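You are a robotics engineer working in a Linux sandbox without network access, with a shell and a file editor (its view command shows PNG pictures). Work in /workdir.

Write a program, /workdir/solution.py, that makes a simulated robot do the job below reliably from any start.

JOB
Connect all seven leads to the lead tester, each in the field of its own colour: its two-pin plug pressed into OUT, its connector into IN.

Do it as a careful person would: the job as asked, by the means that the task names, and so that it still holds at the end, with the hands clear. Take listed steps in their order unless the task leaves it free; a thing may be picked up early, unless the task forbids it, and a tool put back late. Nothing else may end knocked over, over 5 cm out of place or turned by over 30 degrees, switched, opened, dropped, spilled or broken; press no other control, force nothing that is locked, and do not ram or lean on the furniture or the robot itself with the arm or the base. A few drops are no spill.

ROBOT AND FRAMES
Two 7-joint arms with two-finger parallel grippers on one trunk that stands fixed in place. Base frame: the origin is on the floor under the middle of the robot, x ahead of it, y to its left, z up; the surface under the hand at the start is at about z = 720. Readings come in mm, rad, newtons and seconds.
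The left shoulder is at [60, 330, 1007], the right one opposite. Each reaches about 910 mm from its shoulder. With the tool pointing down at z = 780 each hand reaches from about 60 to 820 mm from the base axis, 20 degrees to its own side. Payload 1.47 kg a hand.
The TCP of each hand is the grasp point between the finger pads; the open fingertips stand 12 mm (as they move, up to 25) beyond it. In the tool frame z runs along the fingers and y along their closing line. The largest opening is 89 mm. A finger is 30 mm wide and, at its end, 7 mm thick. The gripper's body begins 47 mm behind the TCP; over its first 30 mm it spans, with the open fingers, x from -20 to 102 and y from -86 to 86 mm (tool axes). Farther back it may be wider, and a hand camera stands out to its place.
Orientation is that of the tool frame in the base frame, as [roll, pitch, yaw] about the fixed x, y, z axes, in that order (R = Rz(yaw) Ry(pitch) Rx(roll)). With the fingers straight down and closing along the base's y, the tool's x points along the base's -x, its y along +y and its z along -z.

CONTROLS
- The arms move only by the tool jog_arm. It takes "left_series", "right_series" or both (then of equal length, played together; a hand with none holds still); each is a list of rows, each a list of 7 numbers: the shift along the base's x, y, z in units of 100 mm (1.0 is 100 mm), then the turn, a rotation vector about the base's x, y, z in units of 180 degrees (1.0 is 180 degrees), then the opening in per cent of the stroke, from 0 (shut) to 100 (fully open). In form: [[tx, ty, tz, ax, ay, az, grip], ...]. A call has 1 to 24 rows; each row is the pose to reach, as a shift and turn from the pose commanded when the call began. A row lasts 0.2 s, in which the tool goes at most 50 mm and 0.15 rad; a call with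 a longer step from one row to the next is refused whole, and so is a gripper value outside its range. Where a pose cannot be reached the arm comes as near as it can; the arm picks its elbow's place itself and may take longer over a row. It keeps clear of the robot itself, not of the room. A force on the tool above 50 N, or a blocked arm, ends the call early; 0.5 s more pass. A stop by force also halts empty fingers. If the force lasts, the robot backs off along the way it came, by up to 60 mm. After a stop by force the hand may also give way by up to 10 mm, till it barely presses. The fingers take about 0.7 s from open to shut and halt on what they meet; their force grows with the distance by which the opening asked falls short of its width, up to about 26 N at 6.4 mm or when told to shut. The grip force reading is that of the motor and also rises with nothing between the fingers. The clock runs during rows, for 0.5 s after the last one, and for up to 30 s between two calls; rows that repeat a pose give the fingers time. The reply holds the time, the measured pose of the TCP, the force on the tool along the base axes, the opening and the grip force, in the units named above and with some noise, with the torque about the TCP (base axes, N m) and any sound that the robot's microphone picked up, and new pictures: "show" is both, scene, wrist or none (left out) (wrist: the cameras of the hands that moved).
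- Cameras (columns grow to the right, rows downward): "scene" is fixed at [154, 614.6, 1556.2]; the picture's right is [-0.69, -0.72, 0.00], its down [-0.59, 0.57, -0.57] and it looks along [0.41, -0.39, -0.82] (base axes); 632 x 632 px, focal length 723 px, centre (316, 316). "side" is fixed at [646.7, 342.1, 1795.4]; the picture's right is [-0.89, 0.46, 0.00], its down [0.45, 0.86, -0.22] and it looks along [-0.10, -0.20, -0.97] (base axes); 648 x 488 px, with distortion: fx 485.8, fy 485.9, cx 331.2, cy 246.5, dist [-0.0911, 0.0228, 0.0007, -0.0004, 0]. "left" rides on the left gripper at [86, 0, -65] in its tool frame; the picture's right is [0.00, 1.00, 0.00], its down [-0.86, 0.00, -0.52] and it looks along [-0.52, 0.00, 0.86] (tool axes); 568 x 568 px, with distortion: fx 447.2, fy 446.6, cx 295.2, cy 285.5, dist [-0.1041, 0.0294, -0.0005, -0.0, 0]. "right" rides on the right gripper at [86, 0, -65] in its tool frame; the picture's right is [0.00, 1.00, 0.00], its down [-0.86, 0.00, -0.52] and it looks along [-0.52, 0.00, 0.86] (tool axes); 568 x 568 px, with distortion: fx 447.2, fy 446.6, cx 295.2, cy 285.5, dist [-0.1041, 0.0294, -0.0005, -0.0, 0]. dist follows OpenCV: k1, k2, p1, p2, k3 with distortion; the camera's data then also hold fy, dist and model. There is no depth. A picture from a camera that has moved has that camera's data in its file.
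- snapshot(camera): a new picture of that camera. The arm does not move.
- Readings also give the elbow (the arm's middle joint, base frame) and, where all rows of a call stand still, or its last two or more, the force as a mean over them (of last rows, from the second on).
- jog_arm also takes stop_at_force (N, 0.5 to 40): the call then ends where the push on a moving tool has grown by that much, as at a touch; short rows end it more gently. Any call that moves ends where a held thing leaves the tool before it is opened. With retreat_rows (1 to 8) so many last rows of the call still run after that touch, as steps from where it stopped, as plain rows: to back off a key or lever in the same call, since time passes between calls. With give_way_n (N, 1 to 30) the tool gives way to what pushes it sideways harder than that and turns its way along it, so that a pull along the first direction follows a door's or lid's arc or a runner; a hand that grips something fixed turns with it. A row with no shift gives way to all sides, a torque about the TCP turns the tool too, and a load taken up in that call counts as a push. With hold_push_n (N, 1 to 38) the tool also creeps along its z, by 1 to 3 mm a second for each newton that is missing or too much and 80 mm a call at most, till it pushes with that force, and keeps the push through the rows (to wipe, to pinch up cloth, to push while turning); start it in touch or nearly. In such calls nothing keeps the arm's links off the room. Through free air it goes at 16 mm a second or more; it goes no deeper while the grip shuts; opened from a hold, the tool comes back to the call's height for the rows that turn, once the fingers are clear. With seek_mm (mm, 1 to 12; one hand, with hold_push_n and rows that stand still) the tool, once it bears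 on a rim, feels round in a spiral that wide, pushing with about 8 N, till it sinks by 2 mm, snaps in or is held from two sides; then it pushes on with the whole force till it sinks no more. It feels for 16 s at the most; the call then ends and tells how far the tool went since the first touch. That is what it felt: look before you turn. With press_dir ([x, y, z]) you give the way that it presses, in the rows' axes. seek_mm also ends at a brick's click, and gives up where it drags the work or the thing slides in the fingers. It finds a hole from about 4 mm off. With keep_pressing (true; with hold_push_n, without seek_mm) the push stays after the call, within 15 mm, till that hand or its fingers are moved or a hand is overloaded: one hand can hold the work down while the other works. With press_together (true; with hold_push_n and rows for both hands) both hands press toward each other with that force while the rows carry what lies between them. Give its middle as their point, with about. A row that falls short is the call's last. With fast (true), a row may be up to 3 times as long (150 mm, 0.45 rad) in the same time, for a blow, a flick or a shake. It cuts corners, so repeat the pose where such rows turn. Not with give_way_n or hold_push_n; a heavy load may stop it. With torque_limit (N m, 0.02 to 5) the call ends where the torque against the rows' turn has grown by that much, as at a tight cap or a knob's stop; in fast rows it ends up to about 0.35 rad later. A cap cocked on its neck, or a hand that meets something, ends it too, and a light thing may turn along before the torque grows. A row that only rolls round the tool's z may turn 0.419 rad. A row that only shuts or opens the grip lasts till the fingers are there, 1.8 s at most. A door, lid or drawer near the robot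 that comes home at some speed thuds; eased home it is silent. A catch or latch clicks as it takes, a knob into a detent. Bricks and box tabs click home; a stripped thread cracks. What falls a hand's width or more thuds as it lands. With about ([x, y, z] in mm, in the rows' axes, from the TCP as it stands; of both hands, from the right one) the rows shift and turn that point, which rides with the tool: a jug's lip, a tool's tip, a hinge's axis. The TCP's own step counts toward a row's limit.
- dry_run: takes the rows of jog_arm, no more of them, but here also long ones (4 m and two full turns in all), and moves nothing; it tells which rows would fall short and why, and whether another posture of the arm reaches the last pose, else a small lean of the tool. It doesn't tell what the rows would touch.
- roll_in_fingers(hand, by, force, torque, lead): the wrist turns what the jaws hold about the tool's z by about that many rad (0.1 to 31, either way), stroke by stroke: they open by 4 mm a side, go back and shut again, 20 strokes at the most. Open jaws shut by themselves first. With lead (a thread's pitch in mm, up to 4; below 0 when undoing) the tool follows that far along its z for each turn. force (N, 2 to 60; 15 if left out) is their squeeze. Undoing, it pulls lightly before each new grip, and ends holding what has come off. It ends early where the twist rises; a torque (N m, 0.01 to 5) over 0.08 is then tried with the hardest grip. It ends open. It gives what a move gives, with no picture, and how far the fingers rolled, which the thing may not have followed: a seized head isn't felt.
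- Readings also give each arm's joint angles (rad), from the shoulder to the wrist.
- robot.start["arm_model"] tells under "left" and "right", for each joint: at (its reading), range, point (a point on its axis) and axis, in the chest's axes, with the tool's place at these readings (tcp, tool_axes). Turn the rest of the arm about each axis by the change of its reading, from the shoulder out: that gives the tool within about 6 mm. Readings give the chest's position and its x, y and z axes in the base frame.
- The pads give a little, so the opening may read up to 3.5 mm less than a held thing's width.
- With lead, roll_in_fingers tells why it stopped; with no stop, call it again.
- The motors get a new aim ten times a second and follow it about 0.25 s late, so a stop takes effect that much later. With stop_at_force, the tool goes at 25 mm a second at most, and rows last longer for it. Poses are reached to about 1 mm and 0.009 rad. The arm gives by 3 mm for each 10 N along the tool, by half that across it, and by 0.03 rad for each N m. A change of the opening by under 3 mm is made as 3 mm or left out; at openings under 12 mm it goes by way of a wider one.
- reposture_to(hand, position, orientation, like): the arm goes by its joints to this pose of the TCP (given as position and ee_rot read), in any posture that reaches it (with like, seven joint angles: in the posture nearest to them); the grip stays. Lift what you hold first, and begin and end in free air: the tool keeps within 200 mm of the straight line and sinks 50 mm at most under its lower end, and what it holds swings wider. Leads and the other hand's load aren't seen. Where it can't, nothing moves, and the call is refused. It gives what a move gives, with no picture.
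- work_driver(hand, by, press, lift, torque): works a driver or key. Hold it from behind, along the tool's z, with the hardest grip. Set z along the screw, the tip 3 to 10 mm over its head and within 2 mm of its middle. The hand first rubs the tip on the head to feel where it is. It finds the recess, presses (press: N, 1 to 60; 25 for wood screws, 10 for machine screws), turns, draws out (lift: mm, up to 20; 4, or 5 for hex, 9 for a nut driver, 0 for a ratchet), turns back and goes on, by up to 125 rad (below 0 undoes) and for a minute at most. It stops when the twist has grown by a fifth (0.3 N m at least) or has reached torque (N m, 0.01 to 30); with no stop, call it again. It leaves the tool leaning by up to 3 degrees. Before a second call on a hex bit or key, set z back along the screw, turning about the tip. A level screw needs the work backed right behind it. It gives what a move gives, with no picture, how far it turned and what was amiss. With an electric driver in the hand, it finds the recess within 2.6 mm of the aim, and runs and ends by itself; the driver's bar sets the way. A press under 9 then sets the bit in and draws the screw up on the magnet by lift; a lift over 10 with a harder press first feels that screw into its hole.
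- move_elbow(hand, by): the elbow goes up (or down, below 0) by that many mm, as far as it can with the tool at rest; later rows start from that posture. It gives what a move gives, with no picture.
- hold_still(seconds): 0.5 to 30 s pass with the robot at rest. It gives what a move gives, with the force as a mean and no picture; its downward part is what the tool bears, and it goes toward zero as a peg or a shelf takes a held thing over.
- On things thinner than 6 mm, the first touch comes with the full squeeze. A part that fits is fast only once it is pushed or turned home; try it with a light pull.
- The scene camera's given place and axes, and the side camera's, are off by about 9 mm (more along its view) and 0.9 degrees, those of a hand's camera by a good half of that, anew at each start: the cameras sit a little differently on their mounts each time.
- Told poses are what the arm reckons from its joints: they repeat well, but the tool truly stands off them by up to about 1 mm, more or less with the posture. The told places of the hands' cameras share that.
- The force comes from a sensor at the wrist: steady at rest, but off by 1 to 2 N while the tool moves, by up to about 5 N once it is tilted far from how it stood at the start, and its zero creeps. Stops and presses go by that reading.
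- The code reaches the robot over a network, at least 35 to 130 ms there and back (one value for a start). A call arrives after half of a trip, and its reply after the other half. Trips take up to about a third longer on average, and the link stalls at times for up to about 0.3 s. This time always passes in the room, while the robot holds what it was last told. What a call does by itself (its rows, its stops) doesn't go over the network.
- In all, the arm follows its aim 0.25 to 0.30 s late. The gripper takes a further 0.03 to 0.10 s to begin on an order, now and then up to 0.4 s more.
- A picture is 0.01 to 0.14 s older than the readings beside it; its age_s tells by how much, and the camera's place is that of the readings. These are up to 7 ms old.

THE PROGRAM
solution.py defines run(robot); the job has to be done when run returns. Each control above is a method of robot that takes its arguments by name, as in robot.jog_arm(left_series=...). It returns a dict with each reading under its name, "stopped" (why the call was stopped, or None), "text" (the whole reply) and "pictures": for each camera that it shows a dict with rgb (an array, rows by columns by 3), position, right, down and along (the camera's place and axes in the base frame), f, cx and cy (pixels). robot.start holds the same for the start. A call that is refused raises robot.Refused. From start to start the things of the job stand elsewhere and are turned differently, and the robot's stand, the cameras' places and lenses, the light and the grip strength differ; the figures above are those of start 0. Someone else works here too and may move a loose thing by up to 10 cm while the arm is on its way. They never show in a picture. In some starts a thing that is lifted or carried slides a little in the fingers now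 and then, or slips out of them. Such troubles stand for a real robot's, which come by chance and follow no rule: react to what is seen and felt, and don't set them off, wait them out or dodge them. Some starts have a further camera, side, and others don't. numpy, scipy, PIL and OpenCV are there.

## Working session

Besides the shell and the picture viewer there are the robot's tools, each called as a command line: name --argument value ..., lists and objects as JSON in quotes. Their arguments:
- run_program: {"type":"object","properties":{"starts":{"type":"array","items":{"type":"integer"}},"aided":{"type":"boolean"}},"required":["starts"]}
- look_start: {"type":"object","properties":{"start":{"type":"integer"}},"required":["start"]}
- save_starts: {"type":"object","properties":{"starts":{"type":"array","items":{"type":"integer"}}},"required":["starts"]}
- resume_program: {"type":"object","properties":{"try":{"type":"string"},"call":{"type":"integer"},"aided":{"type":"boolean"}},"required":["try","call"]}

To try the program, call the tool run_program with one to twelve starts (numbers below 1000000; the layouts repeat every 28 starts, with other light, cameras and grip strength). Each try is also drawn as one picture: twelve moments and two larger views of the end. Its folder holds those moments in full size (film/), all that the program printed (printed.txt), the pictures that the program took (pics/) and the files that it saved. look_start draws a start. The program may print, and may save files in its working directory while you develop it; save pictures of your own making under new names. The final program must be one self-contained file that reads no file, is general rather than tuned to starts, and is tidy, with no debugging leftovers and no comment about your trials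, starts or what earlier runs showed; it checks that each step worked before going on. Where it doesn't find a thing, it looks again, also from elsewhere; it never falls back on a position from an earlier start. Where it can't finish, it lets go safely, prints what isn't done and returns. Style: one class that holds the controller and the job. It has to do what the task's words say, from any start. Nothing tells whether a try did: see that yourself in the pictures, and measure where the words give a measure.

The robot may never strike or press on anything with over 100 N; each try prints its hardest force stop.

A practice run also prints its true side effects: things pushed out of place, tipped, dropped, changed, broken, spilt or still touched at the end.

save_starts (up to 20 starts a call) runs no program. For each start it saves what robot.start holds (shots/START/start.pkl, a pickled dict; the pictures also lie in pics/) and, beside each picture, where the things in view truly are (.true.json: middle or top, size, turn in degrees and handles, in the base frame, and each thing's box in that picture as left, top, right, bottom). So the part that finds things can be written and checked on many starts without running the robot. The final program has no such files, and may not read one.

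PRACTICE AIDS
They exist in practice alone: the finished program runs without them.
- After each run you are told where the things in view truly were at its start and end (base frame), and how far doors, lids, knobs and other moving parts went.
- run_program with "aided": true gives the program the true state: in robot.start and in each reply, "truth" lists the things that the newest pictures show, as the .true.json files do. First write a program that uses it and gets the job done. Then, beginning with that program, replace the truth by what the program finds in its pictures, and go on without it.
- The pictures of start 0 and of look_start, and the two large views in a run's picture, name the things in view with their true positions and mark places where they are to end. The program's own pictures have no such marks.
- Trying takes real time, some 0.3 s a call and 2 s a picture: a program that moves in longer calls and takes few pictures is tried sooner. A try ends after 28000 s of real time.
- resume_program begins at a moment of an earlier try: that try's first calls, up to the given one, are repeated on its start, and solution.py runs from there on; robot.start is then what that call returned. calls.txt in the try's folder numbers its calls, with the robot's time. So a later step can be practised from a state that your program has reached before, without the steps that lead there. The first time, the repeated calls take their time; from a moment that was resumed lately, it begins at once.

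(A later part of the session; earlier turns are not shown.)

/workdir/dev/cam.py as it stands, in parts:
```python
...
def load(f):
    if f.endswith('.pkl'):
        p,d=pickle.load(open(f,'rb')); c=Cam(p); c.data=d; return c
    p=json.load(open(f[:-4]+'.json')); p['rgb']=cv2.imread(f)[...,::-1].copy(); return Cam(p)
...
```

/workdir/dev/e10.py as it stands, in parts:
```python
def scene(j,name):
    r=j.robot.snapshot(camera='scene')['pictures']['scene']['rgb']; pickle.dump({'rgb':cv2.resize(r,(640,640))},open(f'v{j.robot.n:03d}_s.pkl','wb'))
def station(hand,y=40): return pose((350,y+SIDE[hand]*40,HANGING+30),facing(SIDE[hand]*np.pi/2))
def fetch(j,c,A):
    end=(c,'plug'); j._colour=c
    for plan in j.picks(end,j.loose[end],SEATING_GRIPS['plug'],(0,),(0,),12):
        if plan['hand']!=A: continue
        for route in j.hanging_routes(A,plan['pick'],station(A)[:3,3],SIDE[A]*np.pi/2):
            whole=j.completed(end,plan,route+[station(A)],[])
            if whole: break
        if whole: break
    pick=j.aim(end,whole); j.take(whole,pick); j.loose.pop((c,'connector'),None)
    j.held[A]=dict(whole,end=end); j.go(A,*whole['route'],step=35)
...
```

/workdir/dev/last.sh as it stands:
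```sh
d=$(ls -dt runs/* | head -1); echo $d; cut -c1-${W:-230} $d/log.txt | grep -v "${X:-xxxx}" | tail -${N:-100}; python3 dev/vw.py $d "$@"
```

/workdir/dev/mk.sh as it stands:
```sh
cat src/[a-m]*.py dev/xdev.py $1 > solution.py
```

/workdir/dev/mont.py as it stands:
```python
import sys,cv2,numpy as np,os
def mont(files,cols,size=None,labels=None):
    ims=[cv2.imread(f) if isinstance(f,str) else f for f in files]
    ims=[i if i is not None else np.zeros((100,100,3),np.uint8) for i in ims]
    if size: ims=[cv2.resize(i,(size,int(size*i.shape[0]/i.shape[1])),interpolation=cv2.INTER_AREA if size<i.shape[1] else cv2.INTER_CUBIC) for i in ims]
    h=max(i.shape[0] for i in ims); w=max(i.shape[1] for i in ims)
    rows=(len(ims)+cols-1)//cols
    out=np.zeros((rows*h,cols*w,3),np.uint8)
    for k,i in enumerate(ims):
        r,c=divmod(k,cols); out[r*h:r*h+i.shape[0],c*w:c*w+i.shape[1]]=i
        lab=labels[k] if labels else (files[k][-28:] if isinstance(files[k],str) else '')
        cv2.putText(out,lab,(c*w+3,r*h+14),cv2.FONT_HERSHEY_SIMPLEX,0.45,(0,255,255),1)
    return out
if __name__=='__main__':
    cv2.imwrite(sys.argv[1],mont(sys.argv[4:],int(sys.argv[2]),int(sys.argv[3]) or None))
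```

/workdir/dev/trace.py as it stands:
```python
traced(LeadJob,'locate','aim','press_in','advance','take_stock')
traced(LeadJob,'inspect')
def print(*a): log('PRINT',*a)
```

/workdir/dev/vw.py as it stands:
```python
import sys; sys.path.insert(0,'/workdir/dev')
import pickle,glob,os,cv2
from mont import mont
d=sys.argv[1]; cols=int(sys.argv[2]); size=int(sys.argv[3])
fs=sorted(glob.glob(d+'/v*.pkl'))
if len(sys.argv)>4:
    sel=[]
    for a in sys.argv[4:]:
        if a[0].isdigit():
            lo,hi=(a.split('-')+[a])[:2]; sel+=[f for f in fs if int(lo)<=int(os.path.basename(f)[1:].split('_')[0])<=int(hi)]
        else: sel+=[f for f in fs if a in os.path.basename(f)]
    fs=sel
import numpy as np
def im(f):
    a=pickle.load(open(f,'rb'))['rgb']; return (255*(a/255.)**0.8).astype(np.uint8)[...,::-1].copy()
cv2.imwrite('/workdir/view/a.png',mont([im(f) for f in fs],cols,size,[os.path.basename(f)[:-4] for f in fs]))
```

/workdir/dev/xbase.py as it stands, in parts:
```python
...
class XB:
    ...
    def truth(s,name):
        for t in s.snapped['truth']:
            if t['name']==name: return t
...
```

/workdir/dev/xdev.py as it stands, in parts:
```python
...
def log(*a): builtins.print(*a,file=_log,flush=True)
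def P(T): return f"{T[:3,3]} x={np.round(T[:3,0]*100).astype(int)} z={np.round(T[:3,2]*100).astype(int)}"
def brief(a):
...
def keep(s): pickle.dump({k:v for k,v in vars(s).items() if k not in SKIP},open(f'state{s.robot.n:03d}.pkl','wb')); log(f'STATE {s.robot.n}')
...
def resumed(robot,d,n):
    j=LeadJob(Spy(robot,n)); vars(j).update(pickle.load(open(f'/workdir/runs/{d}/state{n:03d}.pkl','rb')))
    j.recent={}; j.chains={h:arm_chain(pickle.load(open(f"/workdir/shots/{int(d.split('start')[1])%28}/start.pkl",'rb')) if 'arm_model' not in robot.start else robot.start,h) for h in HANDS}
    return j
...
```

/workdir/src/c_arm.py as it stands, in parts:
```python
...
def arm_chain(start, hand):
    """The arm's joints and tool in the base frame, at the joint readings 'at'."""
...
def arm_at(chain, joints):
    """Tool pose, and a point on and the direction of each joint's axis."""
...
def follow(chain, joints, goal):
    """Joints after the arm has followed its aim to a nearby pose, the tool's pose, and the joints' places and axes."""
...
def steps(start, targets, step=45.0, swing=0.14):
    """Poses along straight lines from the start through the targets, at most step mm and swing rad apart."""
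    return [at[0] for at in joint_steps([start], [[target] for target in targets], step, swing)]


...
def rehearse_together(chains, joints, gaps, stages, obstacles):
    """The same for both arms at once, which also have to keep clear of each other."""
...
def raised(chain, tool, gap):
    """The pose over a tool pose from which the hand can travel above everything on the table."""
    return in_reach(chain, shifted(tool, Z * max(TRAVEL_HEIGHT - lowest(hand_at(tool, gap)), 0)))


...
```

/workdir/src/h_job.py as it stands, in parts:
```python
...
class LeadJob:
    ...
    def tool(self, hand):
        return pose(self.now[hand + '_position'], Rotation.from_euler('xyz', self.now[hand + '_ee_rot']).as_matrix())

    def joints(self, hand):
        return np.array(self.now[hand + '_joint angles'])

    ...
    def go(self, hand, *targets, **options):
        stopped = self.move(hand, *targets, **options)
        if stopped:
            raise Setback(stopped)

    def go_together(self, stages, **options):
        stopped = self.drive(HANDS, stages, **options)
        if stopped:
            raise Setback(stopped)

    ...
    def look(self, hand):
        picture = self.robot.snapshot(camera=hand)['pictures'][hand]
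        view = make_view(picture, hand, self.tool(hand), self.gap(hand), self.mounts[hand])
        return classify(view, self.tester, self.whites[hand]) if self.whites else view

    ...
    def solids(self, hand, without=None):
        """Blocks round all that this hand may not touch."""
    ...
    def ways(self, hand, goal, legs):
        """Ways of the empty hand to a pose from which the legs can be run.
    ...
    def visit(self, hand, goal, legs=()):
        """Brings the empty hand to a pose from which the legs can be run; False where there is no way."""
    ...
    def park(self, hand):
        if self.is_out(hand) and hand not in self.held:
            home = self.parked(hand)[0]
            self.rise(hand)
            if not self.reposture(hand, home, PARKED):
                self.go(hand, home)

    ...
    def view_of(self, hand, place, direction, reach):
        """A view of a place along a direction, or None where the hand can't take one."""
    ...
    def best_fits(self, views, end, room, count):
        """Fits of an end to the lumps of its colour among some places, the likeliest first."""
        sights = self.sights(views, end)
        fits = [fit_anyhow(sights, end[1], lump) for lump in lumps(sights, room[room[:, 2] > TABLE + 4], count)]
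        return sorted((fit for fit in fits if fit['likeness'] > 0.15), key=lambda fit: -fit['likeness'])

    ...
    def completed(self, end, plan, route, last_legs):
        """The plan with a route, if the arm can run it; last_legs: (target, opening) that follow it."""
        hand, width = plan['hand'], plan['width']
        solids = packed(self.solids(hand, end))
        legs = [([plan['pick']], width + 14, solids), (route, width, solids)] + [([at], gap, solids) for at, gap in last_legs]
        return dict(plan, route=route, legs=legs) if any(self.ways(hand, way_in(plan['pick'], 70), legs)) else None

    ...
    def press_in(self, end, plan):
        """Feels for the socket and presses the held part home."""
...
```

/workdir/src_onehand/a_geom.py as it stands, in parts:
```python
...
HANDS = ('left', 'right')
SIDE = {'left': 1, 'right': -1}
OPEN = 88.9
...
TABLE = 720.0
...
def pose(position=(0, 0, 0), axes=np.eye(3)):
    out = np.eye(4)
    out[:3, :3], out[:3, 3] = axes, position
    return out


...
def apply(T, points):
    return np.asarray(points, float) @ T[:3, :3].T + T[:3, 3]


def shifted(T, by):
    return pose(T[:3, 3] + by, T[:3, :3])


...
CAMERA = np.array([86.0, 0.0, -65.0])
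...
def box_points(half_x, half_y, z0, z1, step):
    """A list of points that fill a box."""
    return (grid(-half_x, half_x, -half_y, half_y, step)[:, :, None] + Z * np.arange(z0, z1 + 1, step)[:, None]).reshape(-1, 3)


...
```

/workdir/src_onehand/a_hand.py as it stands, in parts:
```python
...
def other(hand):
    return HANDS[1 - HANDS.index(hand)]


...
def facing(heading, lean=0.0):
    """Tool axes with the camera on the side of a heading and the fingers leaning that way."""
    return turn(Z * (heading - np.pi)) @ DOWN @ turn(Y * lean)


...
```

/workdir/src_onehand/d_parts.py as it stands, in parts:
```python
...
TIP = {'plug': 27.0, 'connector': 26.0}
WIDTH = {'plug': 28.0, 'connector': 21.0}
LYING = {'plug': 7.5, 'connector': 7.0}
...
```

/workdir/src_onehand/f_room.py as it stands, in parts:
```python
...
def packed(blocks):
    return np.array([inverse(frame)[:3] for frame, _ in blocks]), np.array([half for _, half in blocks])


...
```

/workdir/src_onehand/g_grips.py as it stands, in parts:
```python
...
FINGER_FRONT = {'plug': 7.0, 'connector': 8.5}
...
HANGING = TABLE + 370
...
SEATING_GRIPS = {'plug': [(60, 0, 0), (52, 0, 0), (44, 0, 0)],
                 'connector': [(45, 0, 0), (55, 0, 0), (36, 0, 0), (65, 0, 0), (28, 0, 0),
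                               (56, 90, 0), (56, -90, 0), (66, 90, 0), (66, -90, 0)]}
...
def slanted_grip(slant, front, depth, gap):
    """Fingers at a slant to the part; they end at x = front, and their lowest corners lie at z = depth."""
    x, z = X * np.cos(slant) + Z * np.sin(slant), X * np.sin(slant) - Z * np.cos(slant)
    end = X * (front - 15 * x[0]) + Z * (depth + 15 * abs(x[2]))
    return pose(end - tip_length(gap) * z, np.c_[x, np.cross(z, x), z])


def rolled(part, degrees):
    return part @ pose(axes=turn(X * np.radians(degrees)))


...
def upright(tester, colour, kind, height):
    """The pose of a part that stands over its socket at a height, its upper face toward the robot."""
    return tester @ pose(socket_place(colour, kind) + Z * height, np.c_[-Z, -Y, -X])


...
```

resume_program --try "016_start0" --call 36 --aided true

```text
start 0: the program ran to its end; ended at 77 s after 22 calls; force stops 0; side effects: blue lead plug is still touched; picture: runs/017_start0/film.png
truly, at the start (base frame, mm): black lead middle [629.0, -224.0, 723.0]; black lead plug middle [604.0, -115.0, 727.0], turned 0.0 degrees; black lead connector middle [656.0, -117.0, 727.0], turned 0.0 degrees; red lead middle [720.0, 462.0, 723.0]; red lead plug middle [767.0, 360.0, 727.0], turned -142.0 degrees; red lead connector middle [806.0, 393.0, 727.0], turned -142.0 degrees; white lead middle [477.0, -208.0, 723.0]; white lead plug middle [449.0, -100.0, 727.0], turned 1.0 degrees; white lead connector middle [501.0, -101.0, 727.0], turned 1.0 degrees; blue lead middle [368.0, 503.0, 723.0]; blue lead plug middle [403.0, 397.0, 727.0], turned -148.0 degrees; blue lead connector middle [447.0, 426.0, 727.0], turned -148.0 degrees; brown lead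 middle [802.0, 78.0, 723.0]; brown lead plug middle [758.0, 181.0, 727.0], turned 10.0 degrees; brown lead connector middle [809.0, 188.0, 727.0], turned 10.0 degrees; green lead middle [695.0, 386.0, 723.0]
truly, at the end (base frame, mm): black lead middle [629.0, -224.0, 723.0]; black lead plug middle [604.0, -115.0, 727.0], turned 0.0 degrees; black lead connector middle [656.0, -117.0, 727.0], turned 0.0 degrees; red lead middle [720.0, 462.0, 723.0]; red lead plug middle [767.0, 360.0, 727.0], turned -142.0 degrees; red lead connector middle [806.0, 393.0, 727.0], turned -142.0 degrees; white lead middle [477.0, -208.0, 723.0]; white lead plug middle [449.0, -100.0, 727.0], turned 1.0 degrees; white lead connector middle [501.0, -101.0, 727.0], turned 1.0 degrees; blue lead middle [350.0, 2.0, 1004.0]; blue lead plug middle [350.0, 74.0, 1092.0], turned 0.0 degrees; blue lead connector middle [326.0, 6.0, 822.0], turned 138.0 degrees; brown lead middle [802.0, 78.0, 723.0]; brown lead plug middle [758.0, 181.0, 727.0], turned 10.0 degrees; brown lead connector middle [809.0, 188.0, 727.0], turned 10.0 degrees; green lead middle [695.0, 386.0, 723.0]
```

```bash
cd /workdir && W=200 sh dev/last.sh 4 320
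```

```text
runs/017_start0
>aim (blue,plug) plan(left pick [392.5 416.5 746.4] x=[ 26 -42  87] z=[ 46 -73 -50] grip [-22.    0.   18.9] x=[50  0 87] z=[ 87   0 -50] w=28.0 cost=1.3)
    #37 jog l n=5 t=45 real=0.4/1 p=[527.8, 311.1, 1019.1] F=[-0.3, -0.5, -0.1] gap=88.9 q=[-0.696, 0.014, 0.356, 2.053, 0.876, 1.368, -2.049]
    #38 rep l n=0 t=47 real=0.4/1 p=[392.7, 416.2, 1018.5] F=[-0.3, -0.3, -0.2] gap=88.9 q=[-0.204, -0.429, -0.593, 2.508, 0.82, 1.34, -2.087]
    #39 jog l n=5 t=49 real=0.5/2 p=[392.3, 416.0, 816.7] F=[-0.2, -0.3, -0.1] gap=88.9 q=[-0.141, 0.227, -0.674, 2.56, 1.213, 1.304, -2.77]
    #40 look left plug:[403.0, 397.0, 727.0] yaw -148.0 tilt 90 connector:[447.0, 426.0, 727.0] yaw -148.0 tilt 90
<aim <[392.8 415.4 746.4] x=[ 26 -43  87] z=[ 46 -74 -50]> [2.2s]
    #41 jog l n=4 t=51 real=0.3/3 p=[392.4, 416.6, 771.6] F=[-0.1, -0.4, 0.1] gap=42.1 q=[-0.185, 0.417, -0.613, 2.508, 1.307, 1.342, -2.899]
    #42 jog l n=1 t=52 real=0.3/3 p=[392.8, 414.5, 747.1] F=[-0.2, -0.4, 0.0] gap=42.1 q=[-0.208, 0.508, -0.572, 2.485, 1.368, 1.347, -2.965]
    #43 jog l n=1 t=54 real=0.4/3 p=[392.8, 414.7, 747.1] F=[0.0, -0.5, 0.0] gap=28.1 q=[-0.208, 0.508, -0.574, 2.485, 1.368, 1.347, -2.965]
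    #44 jog l n=20 t=58 real=2.4/6 p=[373.5, 265.5, 1090.0] F=[0.3, 0.1, -0.5] gap=28.1 q=[-0.354, -0.588, 0.396, 2.171, 0.211, 1.525, 0.117]
    #45 jog l n=12 t=61 real=1.9/8 p=[349.7, 79.7, 1119.9] F=[0.0, -0.3, -0.6] gap=28.1 q=[-0.688, -0.705, 0.916, 1.878, 0.546, 1.717, 1.758]
    #46 jog r n=12 t=64 real=1.3/9 p=[308.5, -109.3, 960.8] F=[1.8, -0.7, -2.1] gap=88.9 q=[0.606, -0.824, -0.162, 2.929, 0.78, 0.695, -3.056]
    #47 look right plug:[350.0, 74.0, 1092.0] yaw 0.0 tilt 30 connector:[326.0, 6.0, 822.0] yaw 138.0 tilt 6
    #48 jog r n=8 t=67 real=1.0/11 p=[306.4, -120.5, 949.5] F=[1.9, -0.4, -2.5] gap=88.9 q=[0.634, -0.881, -0.279, 3.016, 0.88, 0.641, -2.951]
    #49 look right plug:[350.0, 74.0, 1092.0] yaw 0.0 tilt 30 connector:[326.0, 6.0, 822.0] yaw 138.0 tilt 6
    #50 jog r n=2 t=68 real=0.7/12 p=[300.8, -125.9, 941.6] F=[2.3, -0.8, -3.0] gap=88.9 q=[0.866, -1.07, -0.656, 3.129, 0.454, 0.44, -2.552]
    #51 look right plug:[350.0, 74.0, 1092.0] yaw 0.0 tilt 30 connector:[326.0, 6.0, 822.0] yaw 138.0 tilt 6
    #52 jog r n=18 t=73 real=1.9/15 p=[401.5, -144.8, 911.7] F=[2.4, 0.5, -2.8] gap=88.9 q=[0.984, 0.195, -1.079, 2.389, 1.176, 1.557, -1.986]
    #53 look right plug:[350.0, 74.0, 1092.0] yaw 0.0 tilt 30 connector:[326.0, 6.0, 822.0] yaw 138.0 tilt 6
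    #54 jog r n=6 t=75 real=1.0/17 p=[373.5, -133.6, 940.1] F=[1.8, -0.3, -2.6] gap=88.9 q=[0.89, -0.449, -0.756, 2.677, 0.874, 0.88, -0.862]
    #55 look right plug:[350.0, 74.0, 1092.0] yaw 0.0 tilt 30 connector:[326.0, 6.0, 822.0] yaw 138.0 tilt 6
    #56 jog r n=4 t=77 real=0.5/18 p=[367.9, -115.3, 959.5] F=[1.4, -0.1, -1.9] gap=88.9 q=[0.737, -0.499, -0.438, 2.67, 0.744, 0.813, -0.129]
    #57 look right plug:[350.0, 74.0, 1092.0] yaw 0.0 tilt 30 connector:[326.0, 6.0, 822.0] yaw 138.0 tilt 6
      anyhow 2 connector [325.   5. 820.] fit(like=0.83 score=1300 lying=False [324.7   5.5 821.7] x=[ -6  10 -99] z=[70 71  3])
      anyhow 2 connector [325.   0. 845.] fit(like=0.83 score=1290 lying=False [324.7   5.6 821.6] x=[ -7  10 -99] z=[70 72  3])
fit(like=0.83 score=1300 lying=False [324.7   5.5 821.7] x=[ -6  10 -99] z=[70 71  3])
fit(like=0.83 score=1290 lying=False [324.7   5.6 821.6] x=[ -7  10 -99] z=[70 72  3])
STATE 58
```

View /workdir/view/a.png

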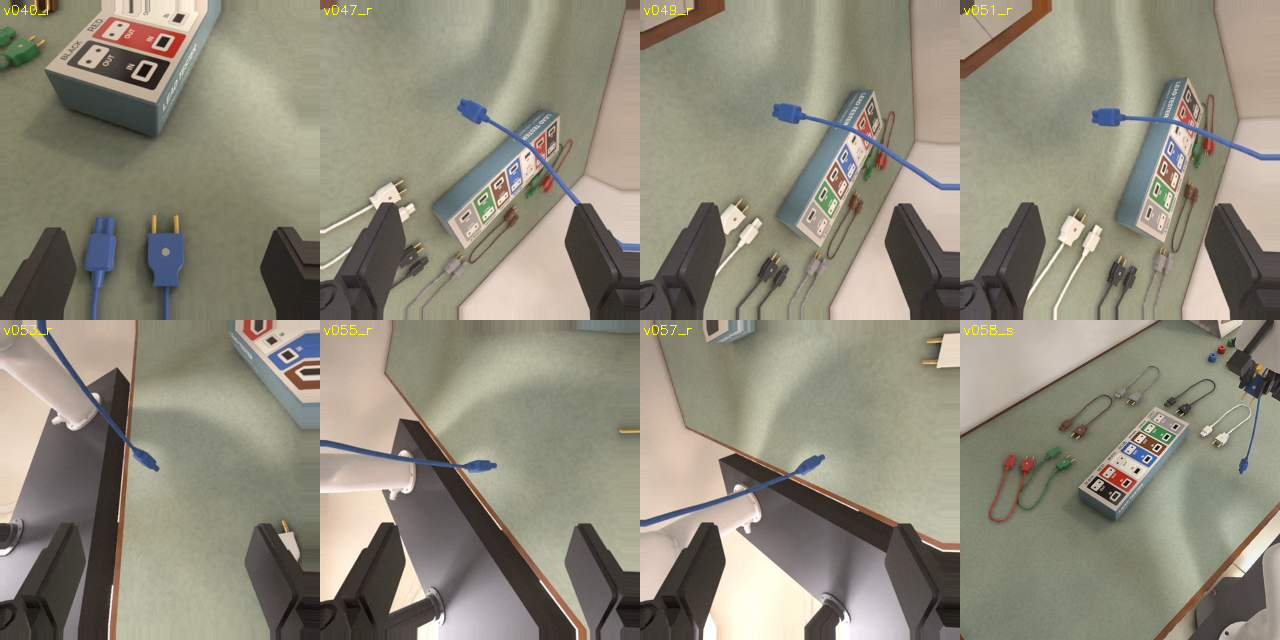

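```bash
cd /workdir && cat > dev/e11.py <<'E'
exec(open('/workdir/dev/e10.py').read().split('def run(')[0])
def station(hand,y=40): return pose((380,y+SIDE[hand]*40,HANGING+20),facing(SIDE[hand]*np.pi/2))
def airtake(j,end,B,A):
    s=SIDE[B]; place=j.tool(A)[:3,3]+(0,s*65,-298); vs=[]
    for h in (150,80):
        h=s*np.radians(h); ax=facing(h,np.radians(-15))
        goal=pose(place-ax@(CAMERA+270*np.array([-0.37,0,0.93])),ax)
        assert j.visit(B,goal); vs.append(j.look(B))
    f=j.best_fits(vs,end,box_points(90,90,-50,60,5)+place,2)[0]; part=f['pose']; log(brief(f))
    want=np.array([-0.5,s*0.85,0]); part=max(part,rolled(part,180),key=lambda p:p[:3,2]@want)
    w=WIDTH[end[1]]; sl=SEATING_GRIPS[end[1]][0][0]
    grip=slanted_grip(np.radians(sl),FINGER_FRONT[end[1]],-LYING[end[1]]-2,w); pick=part@grip
    j.openings[B]=w+30
    assert j.visit(B,pick@pose(-70*Z),[([pick],w+30,packed(j.solids(B)))])
    j.go(B,pick,step=20); j.look(B); j.go(B,opening=0); j.held[B]={'hand':B,'grip':grip,'width':w,'end':end}; j.look(B)
def both(j,c,Pl,Cn):
    s=SIDE[Pl]; T=j.tester; R=T[:3,:3]
    pg,cg=j.held[Pl]['grip'],j.held[Cn]['grip']
    def st(p,q): return [p,q] if Pl=='left' else [q,p]
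    P1=shifted(upright(T,c,'plug',TIP['plug']+70)@pg,R@(-120,0,0))
    C1=shifted(rolled(upright(T,c,'connector',TIP['connector']+45),-s*20)@cg,R@(-80,-s*200,0))
    P2=shifted(upright(T,c,'plug',TIP['plug']+40)@pg,R@(-25,0,0))
    stages=[st(P1,C1),st(P2,C1)]
    log('rehearse',rehearse_together([j.chains[h] for h in HANDS],[j.joints(h) for h in HANDS],[28,28],stages,j.solids(None)))
    j.go_together(stages,step=30)
    j.look(Cn)
    ok=j.press_in((c,'plug'),j.held[Pl]); j.seated.add((c,'plug'))
    j.go(Pl,opening=36); j.go(Pl,j.tool(Pl)@pose(-60*Z),step=20); del j.held[Pl]
    j.go(Pl,shifted(j.tool(Pl),(-60,s*120,60)),opening=OPEN); j.park(Pl)
    over=upright(T,c,'connector',TIP['connector']+40)@cg
    j.go(Cn,shifted(over,R@(-60,0,0)),shifted(over,R@(-25,0,0)),step=30)
    ok=j.press_in((c,'connector'),j.held[Cn]); j.seated.add((c,'connector'))
    j.go(Cn,opening=29); j.go(Cn,j.tool(Cn)@pose(-60*Z),step=20); del j.held[Cn]
    j.go(Cn,raised(j.chains[Cn],j.tool(Cn),OPEN),opening=OPEN)
    j.view_of(Cn,apply(T,(-20,0,60)),R@(0.5,0,-1),380); j.park(Cn); scene(j,0)
def run(robot):
    j=resumed(robot,'016_start0',36); j.held={}
    try:
        for c,A in (('blue','left'),('white','right'),('green','left'),('black','right'),('red','left')):
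            B=other(A); keep(j); fetch(j,c,A); airtake(j,(c,'connector'),B,A); both(j,c,A,B)
    except Exception: log(traceback.format_exc())
    keep(j)
E
sh dev/mk.sh dev/e11.py
```

```text
(no output)
```

resume_program --try "016_start0" --call 36 --aided true

```text
start 0: the program ran to its end; ended at 102 s after 34 calls; force stops 0; side effects: none; picture: runs/018_start0/film.png
truly, at the start (base frame, mm): black lead middle [629.0, -224.0, 723.0]; black lead plug middle [604.0, -115.0, 727.0], turned 0.0 degrees; black lead connector middle [656.0, -117.0, 727.0], turned 0.0 degrees; red lead middle [720.0, 462.0, 723.0]; red lead plug middle [767.0, 360.0, 727.0], turned -142.0 degrees; red lead connector middle [806.0, 393.0, 727.0], turned -142.0 degrees; white lead middle [477.0, -208.0, 723.0]; white lead plug middle [449.0, -100.0, 727.0], turned 1.0 degrees; white lead connector middle [501.0, -101.0, 727.0], turned 1.0 degrees; blue lead middle [368.0, 503.0, 723.0]; blue lead plug middle [403.0, 397.0, 727.0], turned -148.0 degrees; blue lead connector middle [447.0, 426.0, 727.0], turned -148.0 degrees; brown lead middle [802.0, 78.0, 723.0]; brown lead plug middle [758.0, 181.0, 727.0], turned 10.0 degrees; brown lead connector middle [809.0, 188.0, 727.0], turned 10.0 degrees; green lead middle [695.0, 386.0, 723.0]
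truly, at the end (base frame, mm): black lead middle [629.0, -224.0, 723.0]; black lead plug middle [604.0, -115.0, 727.0], turned 0.0 degrees; black lead connector middle [656.0, -117.0, 727.0], turned 0.0 degrees; red lead middle [720.0, 462.0, 723.0]; red lead plug middle [767.0, 360.0, 727.0], turned -142.0 degrees; red lead connector middle [806.0, 393.0, 727.0], turned -142.0 degrees; white lead middle [477.0, -208.0, 723.0]; white lead plug middle [449.0, -100.0, 727.0], turned 1.0 degrees; white lead connector middle [501.0, -101.0, 727.0], turned 1.0 degrees; blue lead middle [598.0, 79.0, 806.0]; blue lead plug middle [581.0, 146.0, 785.0], turned 100.0 degrees; blue lead connector middle [474.0, 66.0, 748.0], turned 97.0 degrees; brown lead middle [802.0, 78.0, 723.0]; brown lead plug middle [758.0, 181.0, 727.0], turned 10.0 degrees; brown lead connector middle [809.0, 188.0, 727.0], turned 10.0 degrees; green lead middle [695.0, 386.0, 723.0]
```

```bash
cd /workdir && X=' jog .*\]$\|anyhow\| rep \|STATE\|press_in\|aim' W=200 N=60 sh dev/last.sh 6 220
```

```text
runs/018_start0
    #40 look left plug:[403.0, 397.0, 727.0] yaw -148.0 tilt 90 connector:[447.0, 426.0, 727.0] yaw -148.0 tilt 90
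    #48 look right plug:[380.0, 74.0, 1082.0] yaw 0.0 tilt 31 connector:[374.0, -23.0, 811.0] yaw 148.0 tilt 1
    #52 look right plug:[380.0, 74.0, 1082.0] yaw 0.0 tilt 31 connector:[396.0, -36.0, 812.0] yaw 155.0 tilt 6
fit(like=0.24 score=1331 lying=False [393.4 -19.6 769.7] x=[   3   -8 -100] z=[46 89 -6])
    #57 look right plug:[380.0, 75.0, 1082.0] yaw 0.0 tilt 31 connector:[359.0, 10.0, 808.0] yaw 144.0 tilt 6
    #59 look right plug:[380.0, 75.0, 1082.0] yaw 0.0 tilt 31 connector:[359.0, 10.0, 808.0] yaw 144.0 tilt 6
rehearse None
    #61 look right plug:[557.0, 142.0, 842.0] yaw 99.0 tilt 1 connector:[477.0, 59.0, 744.0] yaw 124.0 tilt 43
    #62 look left plug:[557.0, 142.0, 842.0] yaw 99.0 tilt 1 connector:[477.0, 59.0, 744.0] yaw 123.0 tilt 43
    #64 jog l n=2 t=89 real=3.8/34 p=[561.5, 141.5, 804.6] F=[0.8, -0.5, 0.0] gap=28.1 q=[-1.279, -1.52, 1.693, 2.236, 1.737, 0.866, 2.899] the left tool went since the first touch: [-0.7, -0.8, -15.0
Traceback (most recent call last):
  File "solution.py", line 1492, in run
    B=other(A); keep(j); fetch(j,c,A); airtake(j,(c,'connector'),B,A); both(j,c,A,B)
                                                                       ~~~~^^^^^^^^^
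  File "solution.py", line 1484, in both
  File "solution.py", line 1421, in g
    log(f'>{name}',*map(brief,a)); t=time.time()
    ~~~^^^^^^^^^^^^^^^^^^^^^^^^^^
  File "solution.py", line 1395, in brief
    return 'view' if 'rgb' in a else 'plan('+a['hand']+' pick '+P(a['pick'])+' grip '+P(a['grip'])+f" w={a['width']} cost={a['cost']:.1f}"+(' place '+str(a['place']) if 'place' in a else '')+')'
                                                                  ~^^^^^^^^
KeyError: 'pick'
```

View /workdir/view/a.png

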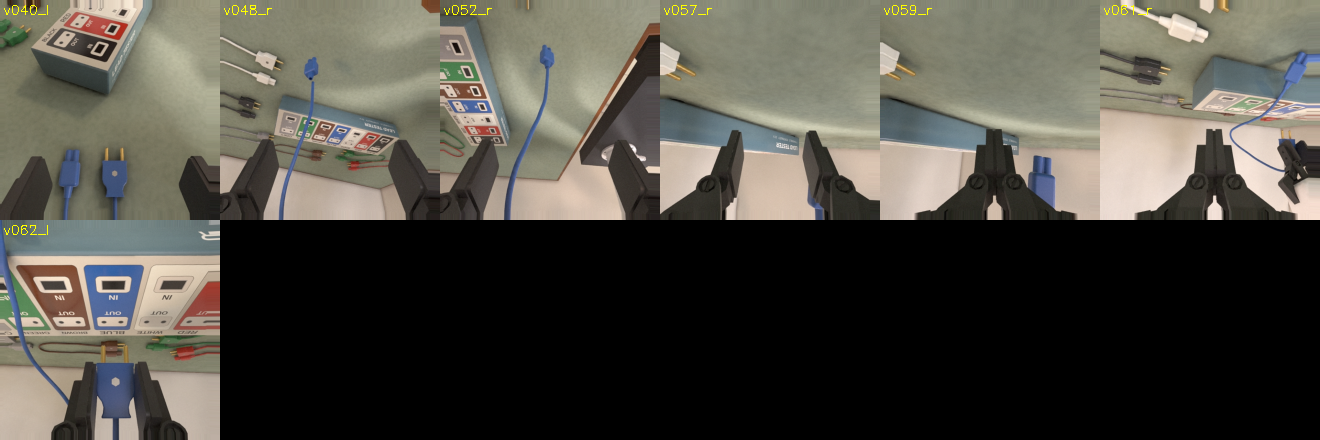

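```bash
cd /workdir && grep "#4[4-9]\|#5[0-2]" runs/018_start0/log.txt | cut -c1-190; sed -i "s/else 'plan('+a\['hand'\]/else a['hand'] if 'pick' not in a else 'plan('+a['hand']/" dev/xdev.py; cat > dev/e12.py <<'E'
exec(open('/workdir/dev/e11.py').read().split('def run(')[0])
def run(robot):
    j=resumed(robot,'016_start0',36); j.held={}
    try:
        fetch(j,'blue','left')
        for k in range(16):
            r=j.robot.snapshot(camera='scene'); t=j.robot.truth['blue lead connector']; log(r['time_s'],t['centre'],t['yaw'],t['tilt'],r['left_ft_force'])
            if k>8: j.robot.hold_still(seconds=1.3)
    except Exception: log(traceback.format_exc())
E
sh dev/mk.sh dev/e12.py
```

```text
    #44 jog l n=20 t=58 real=3.2/7 p=[386.5, 264.9, 1090.0] F=[0.0, -0.4, -0.4] gap=28.1 q=[-0.356, -0.546, 0.407, 2.145, 0.201, 1.504, 0.134]
    #45 jog l n=12 t=61 real=2.2/9 p=[380.3, 80.3, 1109.5] F=[0.0, -0.4, -0.8] gap=28.1 q=[-0.702, -0.574, 0.988, 1.852, 0.471, 1.627, 1.801]
    #46 rep r n=0 t=63 real=1.8/11 p=[326.8, -15.7, 1015.2] F=[0.3, -0.2, -0.4] gap=88.9 q=[0.689, -0.414, 0.197, 2.374, -0.014, 0.929, -2.777]
    #47 jog r n=1 t=64 real=0.6/11 p=[327.1, -14.9, 988.1] F=[0.6, -0.6, -0.3] gap=88.9 q=[0.689, -0.387, 0.204, 2.431, -0.023, 0.846, -2.765]
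    #48 look right plug:[380.0, 74.0, 1082.0] yaw 0.0 tilt 31 connector:[374.0, -23.0, 811.0] yaw 148.0 tilt 1
    #49 jog r n=1 t=65 real=0.6/13 p=[326.9, -15.4, 1015.1] F=[0.1, -0.3, -0.3] gap=88.9 q=[0.693, -0.41, 0.194, 2.372, -0.017, 0.929, -2.773]
    #50 rep r n=0 t=71 real=3.9/17 p=[390.9, -45.2, 1015.7] F=[0.3, 0.0, -0.5] gap=88.9 q=[0.459, -0.227, 0.129, 2.176, 0.302, 1.103, 1.857]
    #51 jog r n=1 t=72 real=0.7/17 p=[390.7, -45.6, 987.8] F=[0.0, 0.2, -0.2] gap=88.9 q=[0.459, -0.208, 0.134, 2.238, 0.314, 1.025, 1.834]
    #52 look right plug:[380.0, 74.0, 1082.0] yaw 0.0 tilt 31 connector:[396.0, -36.0, 812.0] yaw 155.0 tilt 6
```

resume_program --try "016_start0" --call 36 --aided true

```text
start 0: the program crashed; ended at 43 s after 0 calls; force stops 0; side effects: none; picture: runs/019_start0/film.png
truly, at the start (base frame, mm): black lead middle [629.0, -224.0, 723.0]; black lead plug middle [604.0, -115.0, 727.0], turned 0.0 degrees; black lead connector middle [656.0, -117.0, 727.0], turned 0.0 degrees; red lead middle [720.0, 462.0, 723.0]; red lead plug middle [767.0, 360.0, 727.0], turned -142.0 degrees; red lead connector middle [806.0, 393.0, 727.0], turned -142.0 degrees; white lead middle [477.0, -208.0, 723.0]; white lead plug middle [449.0, -100.0, 727.0], turned 1.0 degrees; white lead connector middle [501.0, -101.0, 727.0], turned 1.0 degrees; blue lead middle [368.0, 503.0, 723.0]; blue lead plug middle [403.0, 397.0, 727.0], turned -148.0 degrees; blue lead connector middle [447.0, 426.0, 727.0], turned -148.0 degrees; brown lead middle [802.0, 78.0, 723.0]; brown lead plug middle [758.0, 181.0, 727.0], turned 10.0 degrees; brown lead connector middle [809.0, 188.0, 727.0], turned 10.0 degrees; green lead middle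 [695.0, 386.0, 723.0]
truly, at the end (base frame, mm): black lead middle [629.0, -224.0, 723.0]; black lead plug middle [604.0, -115.0, 727.0], turned 0.0 degrees; black lead connector middle [656.0, -117.0, 727.0], turned 0.0 degrees; red lead middle [720.0, 462.0, 723.0]; red lead plug middle [767.0, 360.0, 727.0], turned -142.0 degrees; red lead connector middle [806.0, 393.0, 727.0], turned -142.0 degrees; white lead middle [477.0, -208.0, 723.0]; white lead plug middle [449.0, -100.0, 727.0], turned 1.0 degrees; white lead connector middle [501.0, -101.0, 727.0], turned 1.0 degrees; blue lead middle [368.0, 503.0, 723.0]; blue lead plug middle [403.0, 397.0, 727.0], turned -148.0 degrees; blue lead connector middle [447.0, 426.0, 727.0], turned -148.0 degrees; brown lead middle [802.0, 78.0, 723.0]; brown lead plug middle [758.0, 181.0, 727.0], turned 10.0 degrees; brown lead connector middle [809.0, 188.0, 727.0], turned 10.0 degrees; green lead middle [695.0, 386.0, 723.0]
Traceback (most recent call last):
  File "solution.py", line 1453, in <module>
    exec(open('/workdir/dev/e11.py').read().split('def run(')[0])
    ~~~~^^^^^^^^^^^^^^^^^^^^^^^^^^^^^^^^^^^^^^^^^^^^^^^^^^^^^^^^^
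  File "<string>", line 1
    exec(open('/workdir/dev/e10.py').read().split('
                                                  ^
SyntaxError: unterminated string literal (detected at line 1)
```

```bash
cd /workdir && tail -18 $(ls -dt runs/* | head -1)/log.txt | cut -c1-150
```

```text
(no output)
```

```bash
cd /workdir && python3 - <<'E'
s=open('dev/e10.py').read().split('def run(')[0]+open('dev/e11.py').read().split('\n',1)[1]
s=s.replace("def station(hand,y=40): return pose((350,y+SIDE[hand]*40,HANGING+30),facing(SIDE[hand]*np.pi/2))\n","")
s=s.replace("def station(hand,y=40): return pose((380,y+SIDE[hand]*40,HANGING+20),facing(SIDE[hand]*np.pi/2))","def station(hand,y=40): return pose((350,y+SIDE[hand]*40,TABLE+350),facing(SIDE[hand]*np.radians(125),-0.26))")
s=s.replace("station(A)[:3,3],SIDE[A]*np.pi/2):","station(A)[:3,3],SIDE[A]*np.radians(140)):")
s=s.replace("whole=j.completed(end,plan,route+[station(A)],[])","whole=j.completed(end,plan,route+[station(A)],[(upright(j.tester,*end,60)@plan['grip'],28)])")
s=s.replace("place=j.tool(A)[:3,3]+(0,s*65,-298)","place=j.tool(A)[:3,3]+(25,s*65,-285)")
s=s.replace("for h in (150,80):","for h in (170,115):").replace("np.radians(-15))","np.radians(-28))").replace("CAMERA+270*","CAMERA+300*")
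s=s.replace("""    grip=slanted_grip(np.radians(sl),FINGER_FRONT[end[1]],-LYING[end[1]]-2,w); pick=part@grip
    j.openings[B]=w+30
    assert j.visit(B,pick@pose(-70*Z),[([pick],w+30,packed(j.solids(B)))])
""","""    grip=slanted_grip(np.radians(sl),FINGER_FRONT[end[1]],-LYING[end[1]]-2,w)
    j.openings[B]=w+30
    for roll in (0,15,-15,30,-30):
        pick=rolled(part,roll)@grip; C1=shifted(rolled(upright(j.tester,*end,TIP['connector']+45),s*20)@grip,j.tester[:3,:3]@(-80,s*200,0))
        ok=next(j.ways(B,pick@pose(-70*Z),[([pick],w+30,packed(j.solids(B))),([C1,upright(j.tester,*end,60)@grip],w,packed(j.room))]),None)
        log('roll',roll,P(pick),ok and ok[1])
        if ok and ok[1] is None: break
    j.go(B,*ok[0])
""")
open('dev/e11.py','w').write(s)
E
sh dev/mk.sh dev/e11.py
```

```text
(no output)
```

resume_program --try "016_start0" --call 36 --aided true

```text
start 0: the program ran to its end; ended at 43 s after 0 calls; force stops 0; side effects: none; picture: runs/020_start0/film.png
truly, at the start (base frame, mm): black lead middle [629.0, -224.0, 723.0]; black lead plug middle [604.0, -115.0, 727.0], turned 0.0 degrees; black lead connector middle [656.0, -117.0, 727.0], turned 0.0 degrees; red lead middle [720.0, 462.0, 723.0]; red lead plug middle [767.0, 360.0, 727.0], turned -142.0 degrees; red lead connector middle [806.0, 393.0, 727.0], turned -142.0 degrees; white lead middle [477.0, -208.0, 723.0]; white lead plug middle [449.0, -100.0, 727.0], turned 1.0 degrees; white lead connector middle [501.0, -101.0, 727.0], turned 1.0 degrees; blue lead middle [368.0, 503.0, 723.0]; blue lead plug middle [403.0, 397.0, 727.0], turned -148.0 degrees; blue lead connector middle [447.0, 426.0, 727.0], turned -148.0 degrees; brown lead middle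 [802.0, 78.0, 723.0]; brown lead plug middle [758.0, 181.0, 727.0], turned 10.0 degrees; brown lead connector middle [809.0, 188.0, 727.0], turned 10.0 degrees; green lead middle [695.0, 386.0, 723.0]
truly, at the end (base frame, mm): black lead middle [629.0, -224.0, 723.0]; black lead plug middle [604.0, -115.0, 727.0], turned 0.0 degrees; black lead connector middle [656.0, -117.0, 727.0], turned 0.0 degrees; red lead middle [720.0, 462.0, 723.0]; red lead plug middle [767.0, 360.0, 727.0], turned -142.0 degrees; red lead connector middle [806.0, 393.0, 727.0], turned -142.0 degrees; white lead middle [477.0, -208.0, 723.0]; white lead plug middle [449.0, -100.0, 727.0], turned 1.0 degrees; white lead connector middle [501.0, -101.0, 727.0], turned 1.0 degrees; blue lead middle [368.0, 503.0, 723.0]; blue lead plug middle [403.0, 397.0, 727.0], turned -148.0 degrees; blue lead connector middle [447.0, 426.0, 727.0], turned -148.0 degrees; brown lead middle [802.0, 78.0, 723.0]; brown lead plug middle [758.0, 181.0, 727.0], turned 10.0 degrees; brown lead connector middle [809.0, 188.0, 727.0], turned 10.0 degrees; green lead middle [695.0, 386.0, 723.0]
```

```bash
cd /workdir && X=' jog .*\]$\|anyhow\|STATE\|press_in\|aim' W=170 N=70 sh dev/last.sh 6 220
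```

```text
runs/020_start0
Traceback (most recent call last):
  File "solution.py", line 1508, in run
    B=other(A); keep(j); fetch(j,c,A); airtake(j,(c,'connector'),B,A); both(j,c,A,B)
                         ~~~~~^^^^^^^
  File "solution.py", line 1463, in fetch
  File "solution.py", line 1422, in g
    try: r=f(s,*a,**k)
           ~^^^^^^^^^^
TypeError: 'NoneType' object is not subscriptable
Traceback (most recent call last):
  File "/workdir/dev/vw.py", line 16, in <module>
    cv2.imwrite('/workdir/view/a.png',mont([im(f) for f in fs],cols,size,[os.path.basename(f)[:-4] for f in fs]))
                                      ~~~~^^^^^^^^^^^^^^^^^^^^^^^^^^^^^^^^^^^^^^^^^^^^^^^^^^^^^^^^^^^^^^^^^^^^^^
  File "/workdir/dev/mont.py", line 6, in mont
    h=max(i.shape[0] for i in ims); w=max(i.shape[1] for i in ims)
ValueError: max() iterable argument is empty
```

View /workdir/view/a.png

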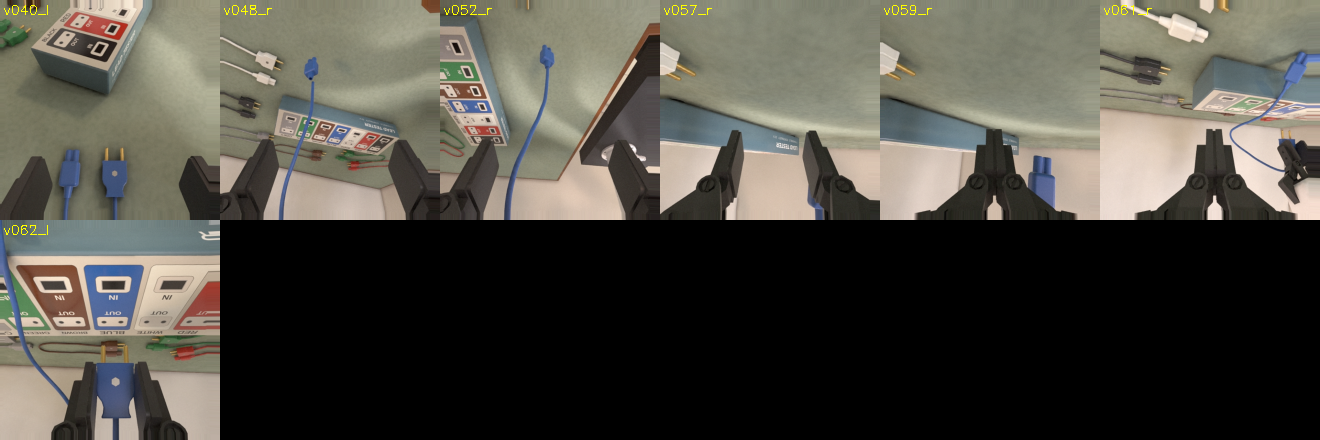

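```bash
cd /workdir && cat > dev/k8.py <<'E'
import sys,re; sys.path.insert(0,'dev')
from lib import *
rows=[]
for s in range(4):
    st=pickle.load(open(f'shots/{s}/start.pkl','rb')); ch={h[0]:arm_chain(st,h) for h in HANDS}; last={}
    for l in open(f'runs/016_start{s}/log.txt'):
        m=re.match(r'\s+#(\d+) (jog|rep) (.) n=(\d+).* q=(\[.*?\])(.*)',l)
        if not m: continue
        h=m[3]; q=np.array(eval(m[5]))
        if m[2]=='jog' and h in last and not m[6].strip():
            A,B=arm_at(ch[h],last[h])[0],arm_at(ch[h],q)[0]; path=steps(A,[B],step=15,swing=0.05)
            if abs(len(steps(A,[B]))-int(m[4]))<=0 and int(m[4])>=3:
                j=last[h]
                for g in path+[B]: j,_,_=follow(ch[h],j,g)
                rows.append((s,int(m[1]),int(m[4]),last[h],q,j))
        last[h]=q
e=np.array([np.abs(r[4]-r[5]).max() for r in rows]); print(len(e),np.percentile(e,[50,75,90,97,99]))
seen=set()
for r,x in sorted(zip(rows,e),key=lambda t:-t[1])[:200:8]: print(r[:3],r[3],'->',r[4],'err',(r[4]-r[5]))
pickle.dump(rows,open('dev/nulls.pkl','wb'))
E
python3 dev/k8.py | cut -c1-200
```

```text
1121 [0.01 0.02 0.04 0.06 0.1 ]
(2, 1515, 4) [ 0.44 -0.18 -0.68  3.   -1.02 -0.48  0.9 ] -> [ 0.95 -1.18 -0.76  2.79 -0.86  0.72  0.88] err [ 1.02 -0.75 -0.69  0.42  1.62  1.42 -1.81]
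(1, 273, 5) [-0.34 -0.57  0.72  2.97  0.58  0.7   2.91] -> [-0.5  -0.96  0.49  2.55  0.4   1.49  2.86] err [-0.11 -0.04  0.07 -0.01  0.06  0.04 -0.08]
(0, 31, 5) [-0.11  0.1   0.36  1.96 -0.04  1.08 -2.7 ] -> [-0.47 -0.21  0.74  2.64 -0.92  0.17 -1.78] err [-0.09 -0.02  0.09  0.01  0.05 -0.02 -0.04]
(0, 294, 4) [ 1.17  0.45 -0.81  2.08  1.5   0.86 -2.6 ] -> [ 1.29  0.08 -0.91  1.98  0.94  0.86 -2.08] err [-0.07 -0.01  0.07  0.   -0.01 -0.01  0.01]
(1, 1030, 5) [ 0.26 -0.03  0.26  1.89  0.3   1.51  2.5 ] -> [0.35 0.23 0.21 2.22 0.31 0.94 2.4 ] err [ 0.06 -0.   -0.06 -0.    0.02  0.   -0.01]
(1, 1433, 4) [ 0.21  0.04  0.32  1.77 -0.16  1.24 -2.12] -> [ 0.2  -0.34  0.37  2.09  0.12  1.37 -2.18] err [-0.06 -0.01  0.05 -0.    0.02  0.   -0.02]
(1, 26, 6) [ 0.08  0.72  0.55  1.45  0.09  1.06 -1.62] -> [-0.54  0.7   1.11  2.21  0.94  0.18 -2.01] err [-0.02  0.02  0.02  0.01 -0.05 -0.02  0.04]
(2, 695, 4) [ 0.25 -0.3  -0.28  2.92 -1.15 -0.17  1.66] -> [ 0.85 -0.93 -0.52  2.72 -0.67  0.71  1.29] err [-0.05  0.02  0.03  0.01  0.05 -0.03 -0.04]
(1, 1317, 4) [ 0.2   0.04  0.34  1.76 -0.17  1.26 -2.12] -> [ 0.2  -0.34  0.37  2.1   0.12  1.36 -2.18] err [-0.05 -0.01  0.04 -0.    0.02  0.   -0.01]
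(2, 1417, 5) [ 1.01 -0.46 -0.43  2.45 -1.    0.87 -1.48] -> [ 0.87  0.08 -0.46  2.53 -1.66  0.4  -0.68] err [-0.05 -0.    0.05  0.   -0.    0.   -0.  ]
(2, 148, 5) [-1.29  0.39  1.79  1.94  0.01  1.73 -2.76] -> [-0.84  0.59  1.24  2.23 -0.24  1.23 -2.73] err [-0.03  0.05  0.04 -0.   -0.05  0.01  0.04]
(0, 6, 5) [ 1.02 -0.26 -0.79  1.99 -0.31  1.21 -2.38] -> [ 1.12  0.04 -0.61  1.77 -0.12  1.24 -2.15] err [-0.04 -0.    0.04 -0.   -0.    0.    0.  ]
(1, 834, 4) [ 0.2   0.03  0.33  1.77 -0.16  1.25 -2.13] -> [ 0.21 -0.34  0.36  2.09  0.12  1.37 -2.17] err [-0.04 -0.01  0.04 -0.    0.01  0.   -0.01]
(0, 462, 5) [ 0.62 -0.52  0.05  2.41 -0.03  1.11  2.23] -> [ 0.55 -0.16  0.12  2.75 -0.08  0.43  2.29] err [-0.04 -0.    0.04  0.    0.02 -0.   -0.01]
(1, 147, 11) [-0.56 -1.05  0.    2.35  0.01  1.8  -2.01] -> [-0.12  0.37  0.18  2.28  0.93  1.24 -2.63] err [ 0.04 -0.   -0.04 -0.    0.01  0.01 -0.01]
(2, 714, 5) [ 0.71 -0.42 -0.18  2.47 -0.89  0.76  1.6 ] -> [ 0.55  0.08 -0.13  2.53 -1.66  0.43  2.46] err [-0.04 -0.    0.04  0.   -0.    0.   -0.  ]
(1, 882, 4) [ 0.01 -0.09  0.39  2.5   1.03  0.9  -2.83] -> [-0.07 -0.36  0.35  2.31  0.88  1.28 -2.52] err [-0.04 -0.    0.03 -0.    0.01  0.01 -0.01]
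(1, 1540, 8) [ 0.81 -0.25 -0.03  2.17 -0.01  1.22  2.73] -> [ 1.16  0.73  0.1   1.44 -0.49  1.75  2.74] err [ 0.03 -0.   -0.04  0.    0.02 -0.01 -0.01]
(0, 378, 5) [-0.06  0.46  0.95  2.15 -0.54  0.79 -0.68] -> [-0.35  0.07  1.24  1.88 -0.07  1.23 -1.01] err [ 0.03 -0.01 -0.04  0.    0.01 -0.   -0.01]
(1, 1288, 4) [ 0.19  0.04  0.34  1.76 -0.16  1.25 -2.13] -> [ 0.21 -0.34  0.36  2.1   0.12  1.37 -2.17] err [-0.03 -0.    0.03 -0.    0.01  0.   -0.01]
(2, 686, 5) [ 0.64  0.45 -0.45  1.92  0.44  1.15  0.4 ] -> [ 0.62  0.24 -0.47  1.61  0.3   1.61  0.57] err [-0.03 -0.    0.03  0.   -0.01 -0.    0.01]
(2, 986, 5) [ 0.84 -0.2  -0.33  2.76 -0.13  0.57 -1.14] -> [ 0.86 -0.55 -0.27  2.4  -0.15  1.28 -1.09] err [ 0.03 -0.   -0.03 -0.   -0.01  0.    0.01]
(1, 795, 4) [-0.02 -0.09  0.41  2.5   1.03  0.91 -2.84] -> [-0.08 -0.36  0.36  2.3   0.88  1.29 -2.53] err [-0.03 -0.    0.03 -0.    0.01  0.01 -0.01]
(0, 567, 6) [-0.63 -0.87  1.25  2.44  0.79  1.13 -1.6 ] -> [-0.5  -0.52  0.43  2.93  1.24  1.06 -2.84] err [ 0.03  0.01 -0.03  0.   -0.01 -0.02  0.01]
(1, 1452, 4) [-0.01 -0.08  0.41  2.5   1.04  0.9  -2.84] -> [-0.08 -0.36  0.36  2.31  0.89  1.29 -2.53] err [-0.03 -0.    0.03 -0.    0.01  0.01 -0.01]
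```

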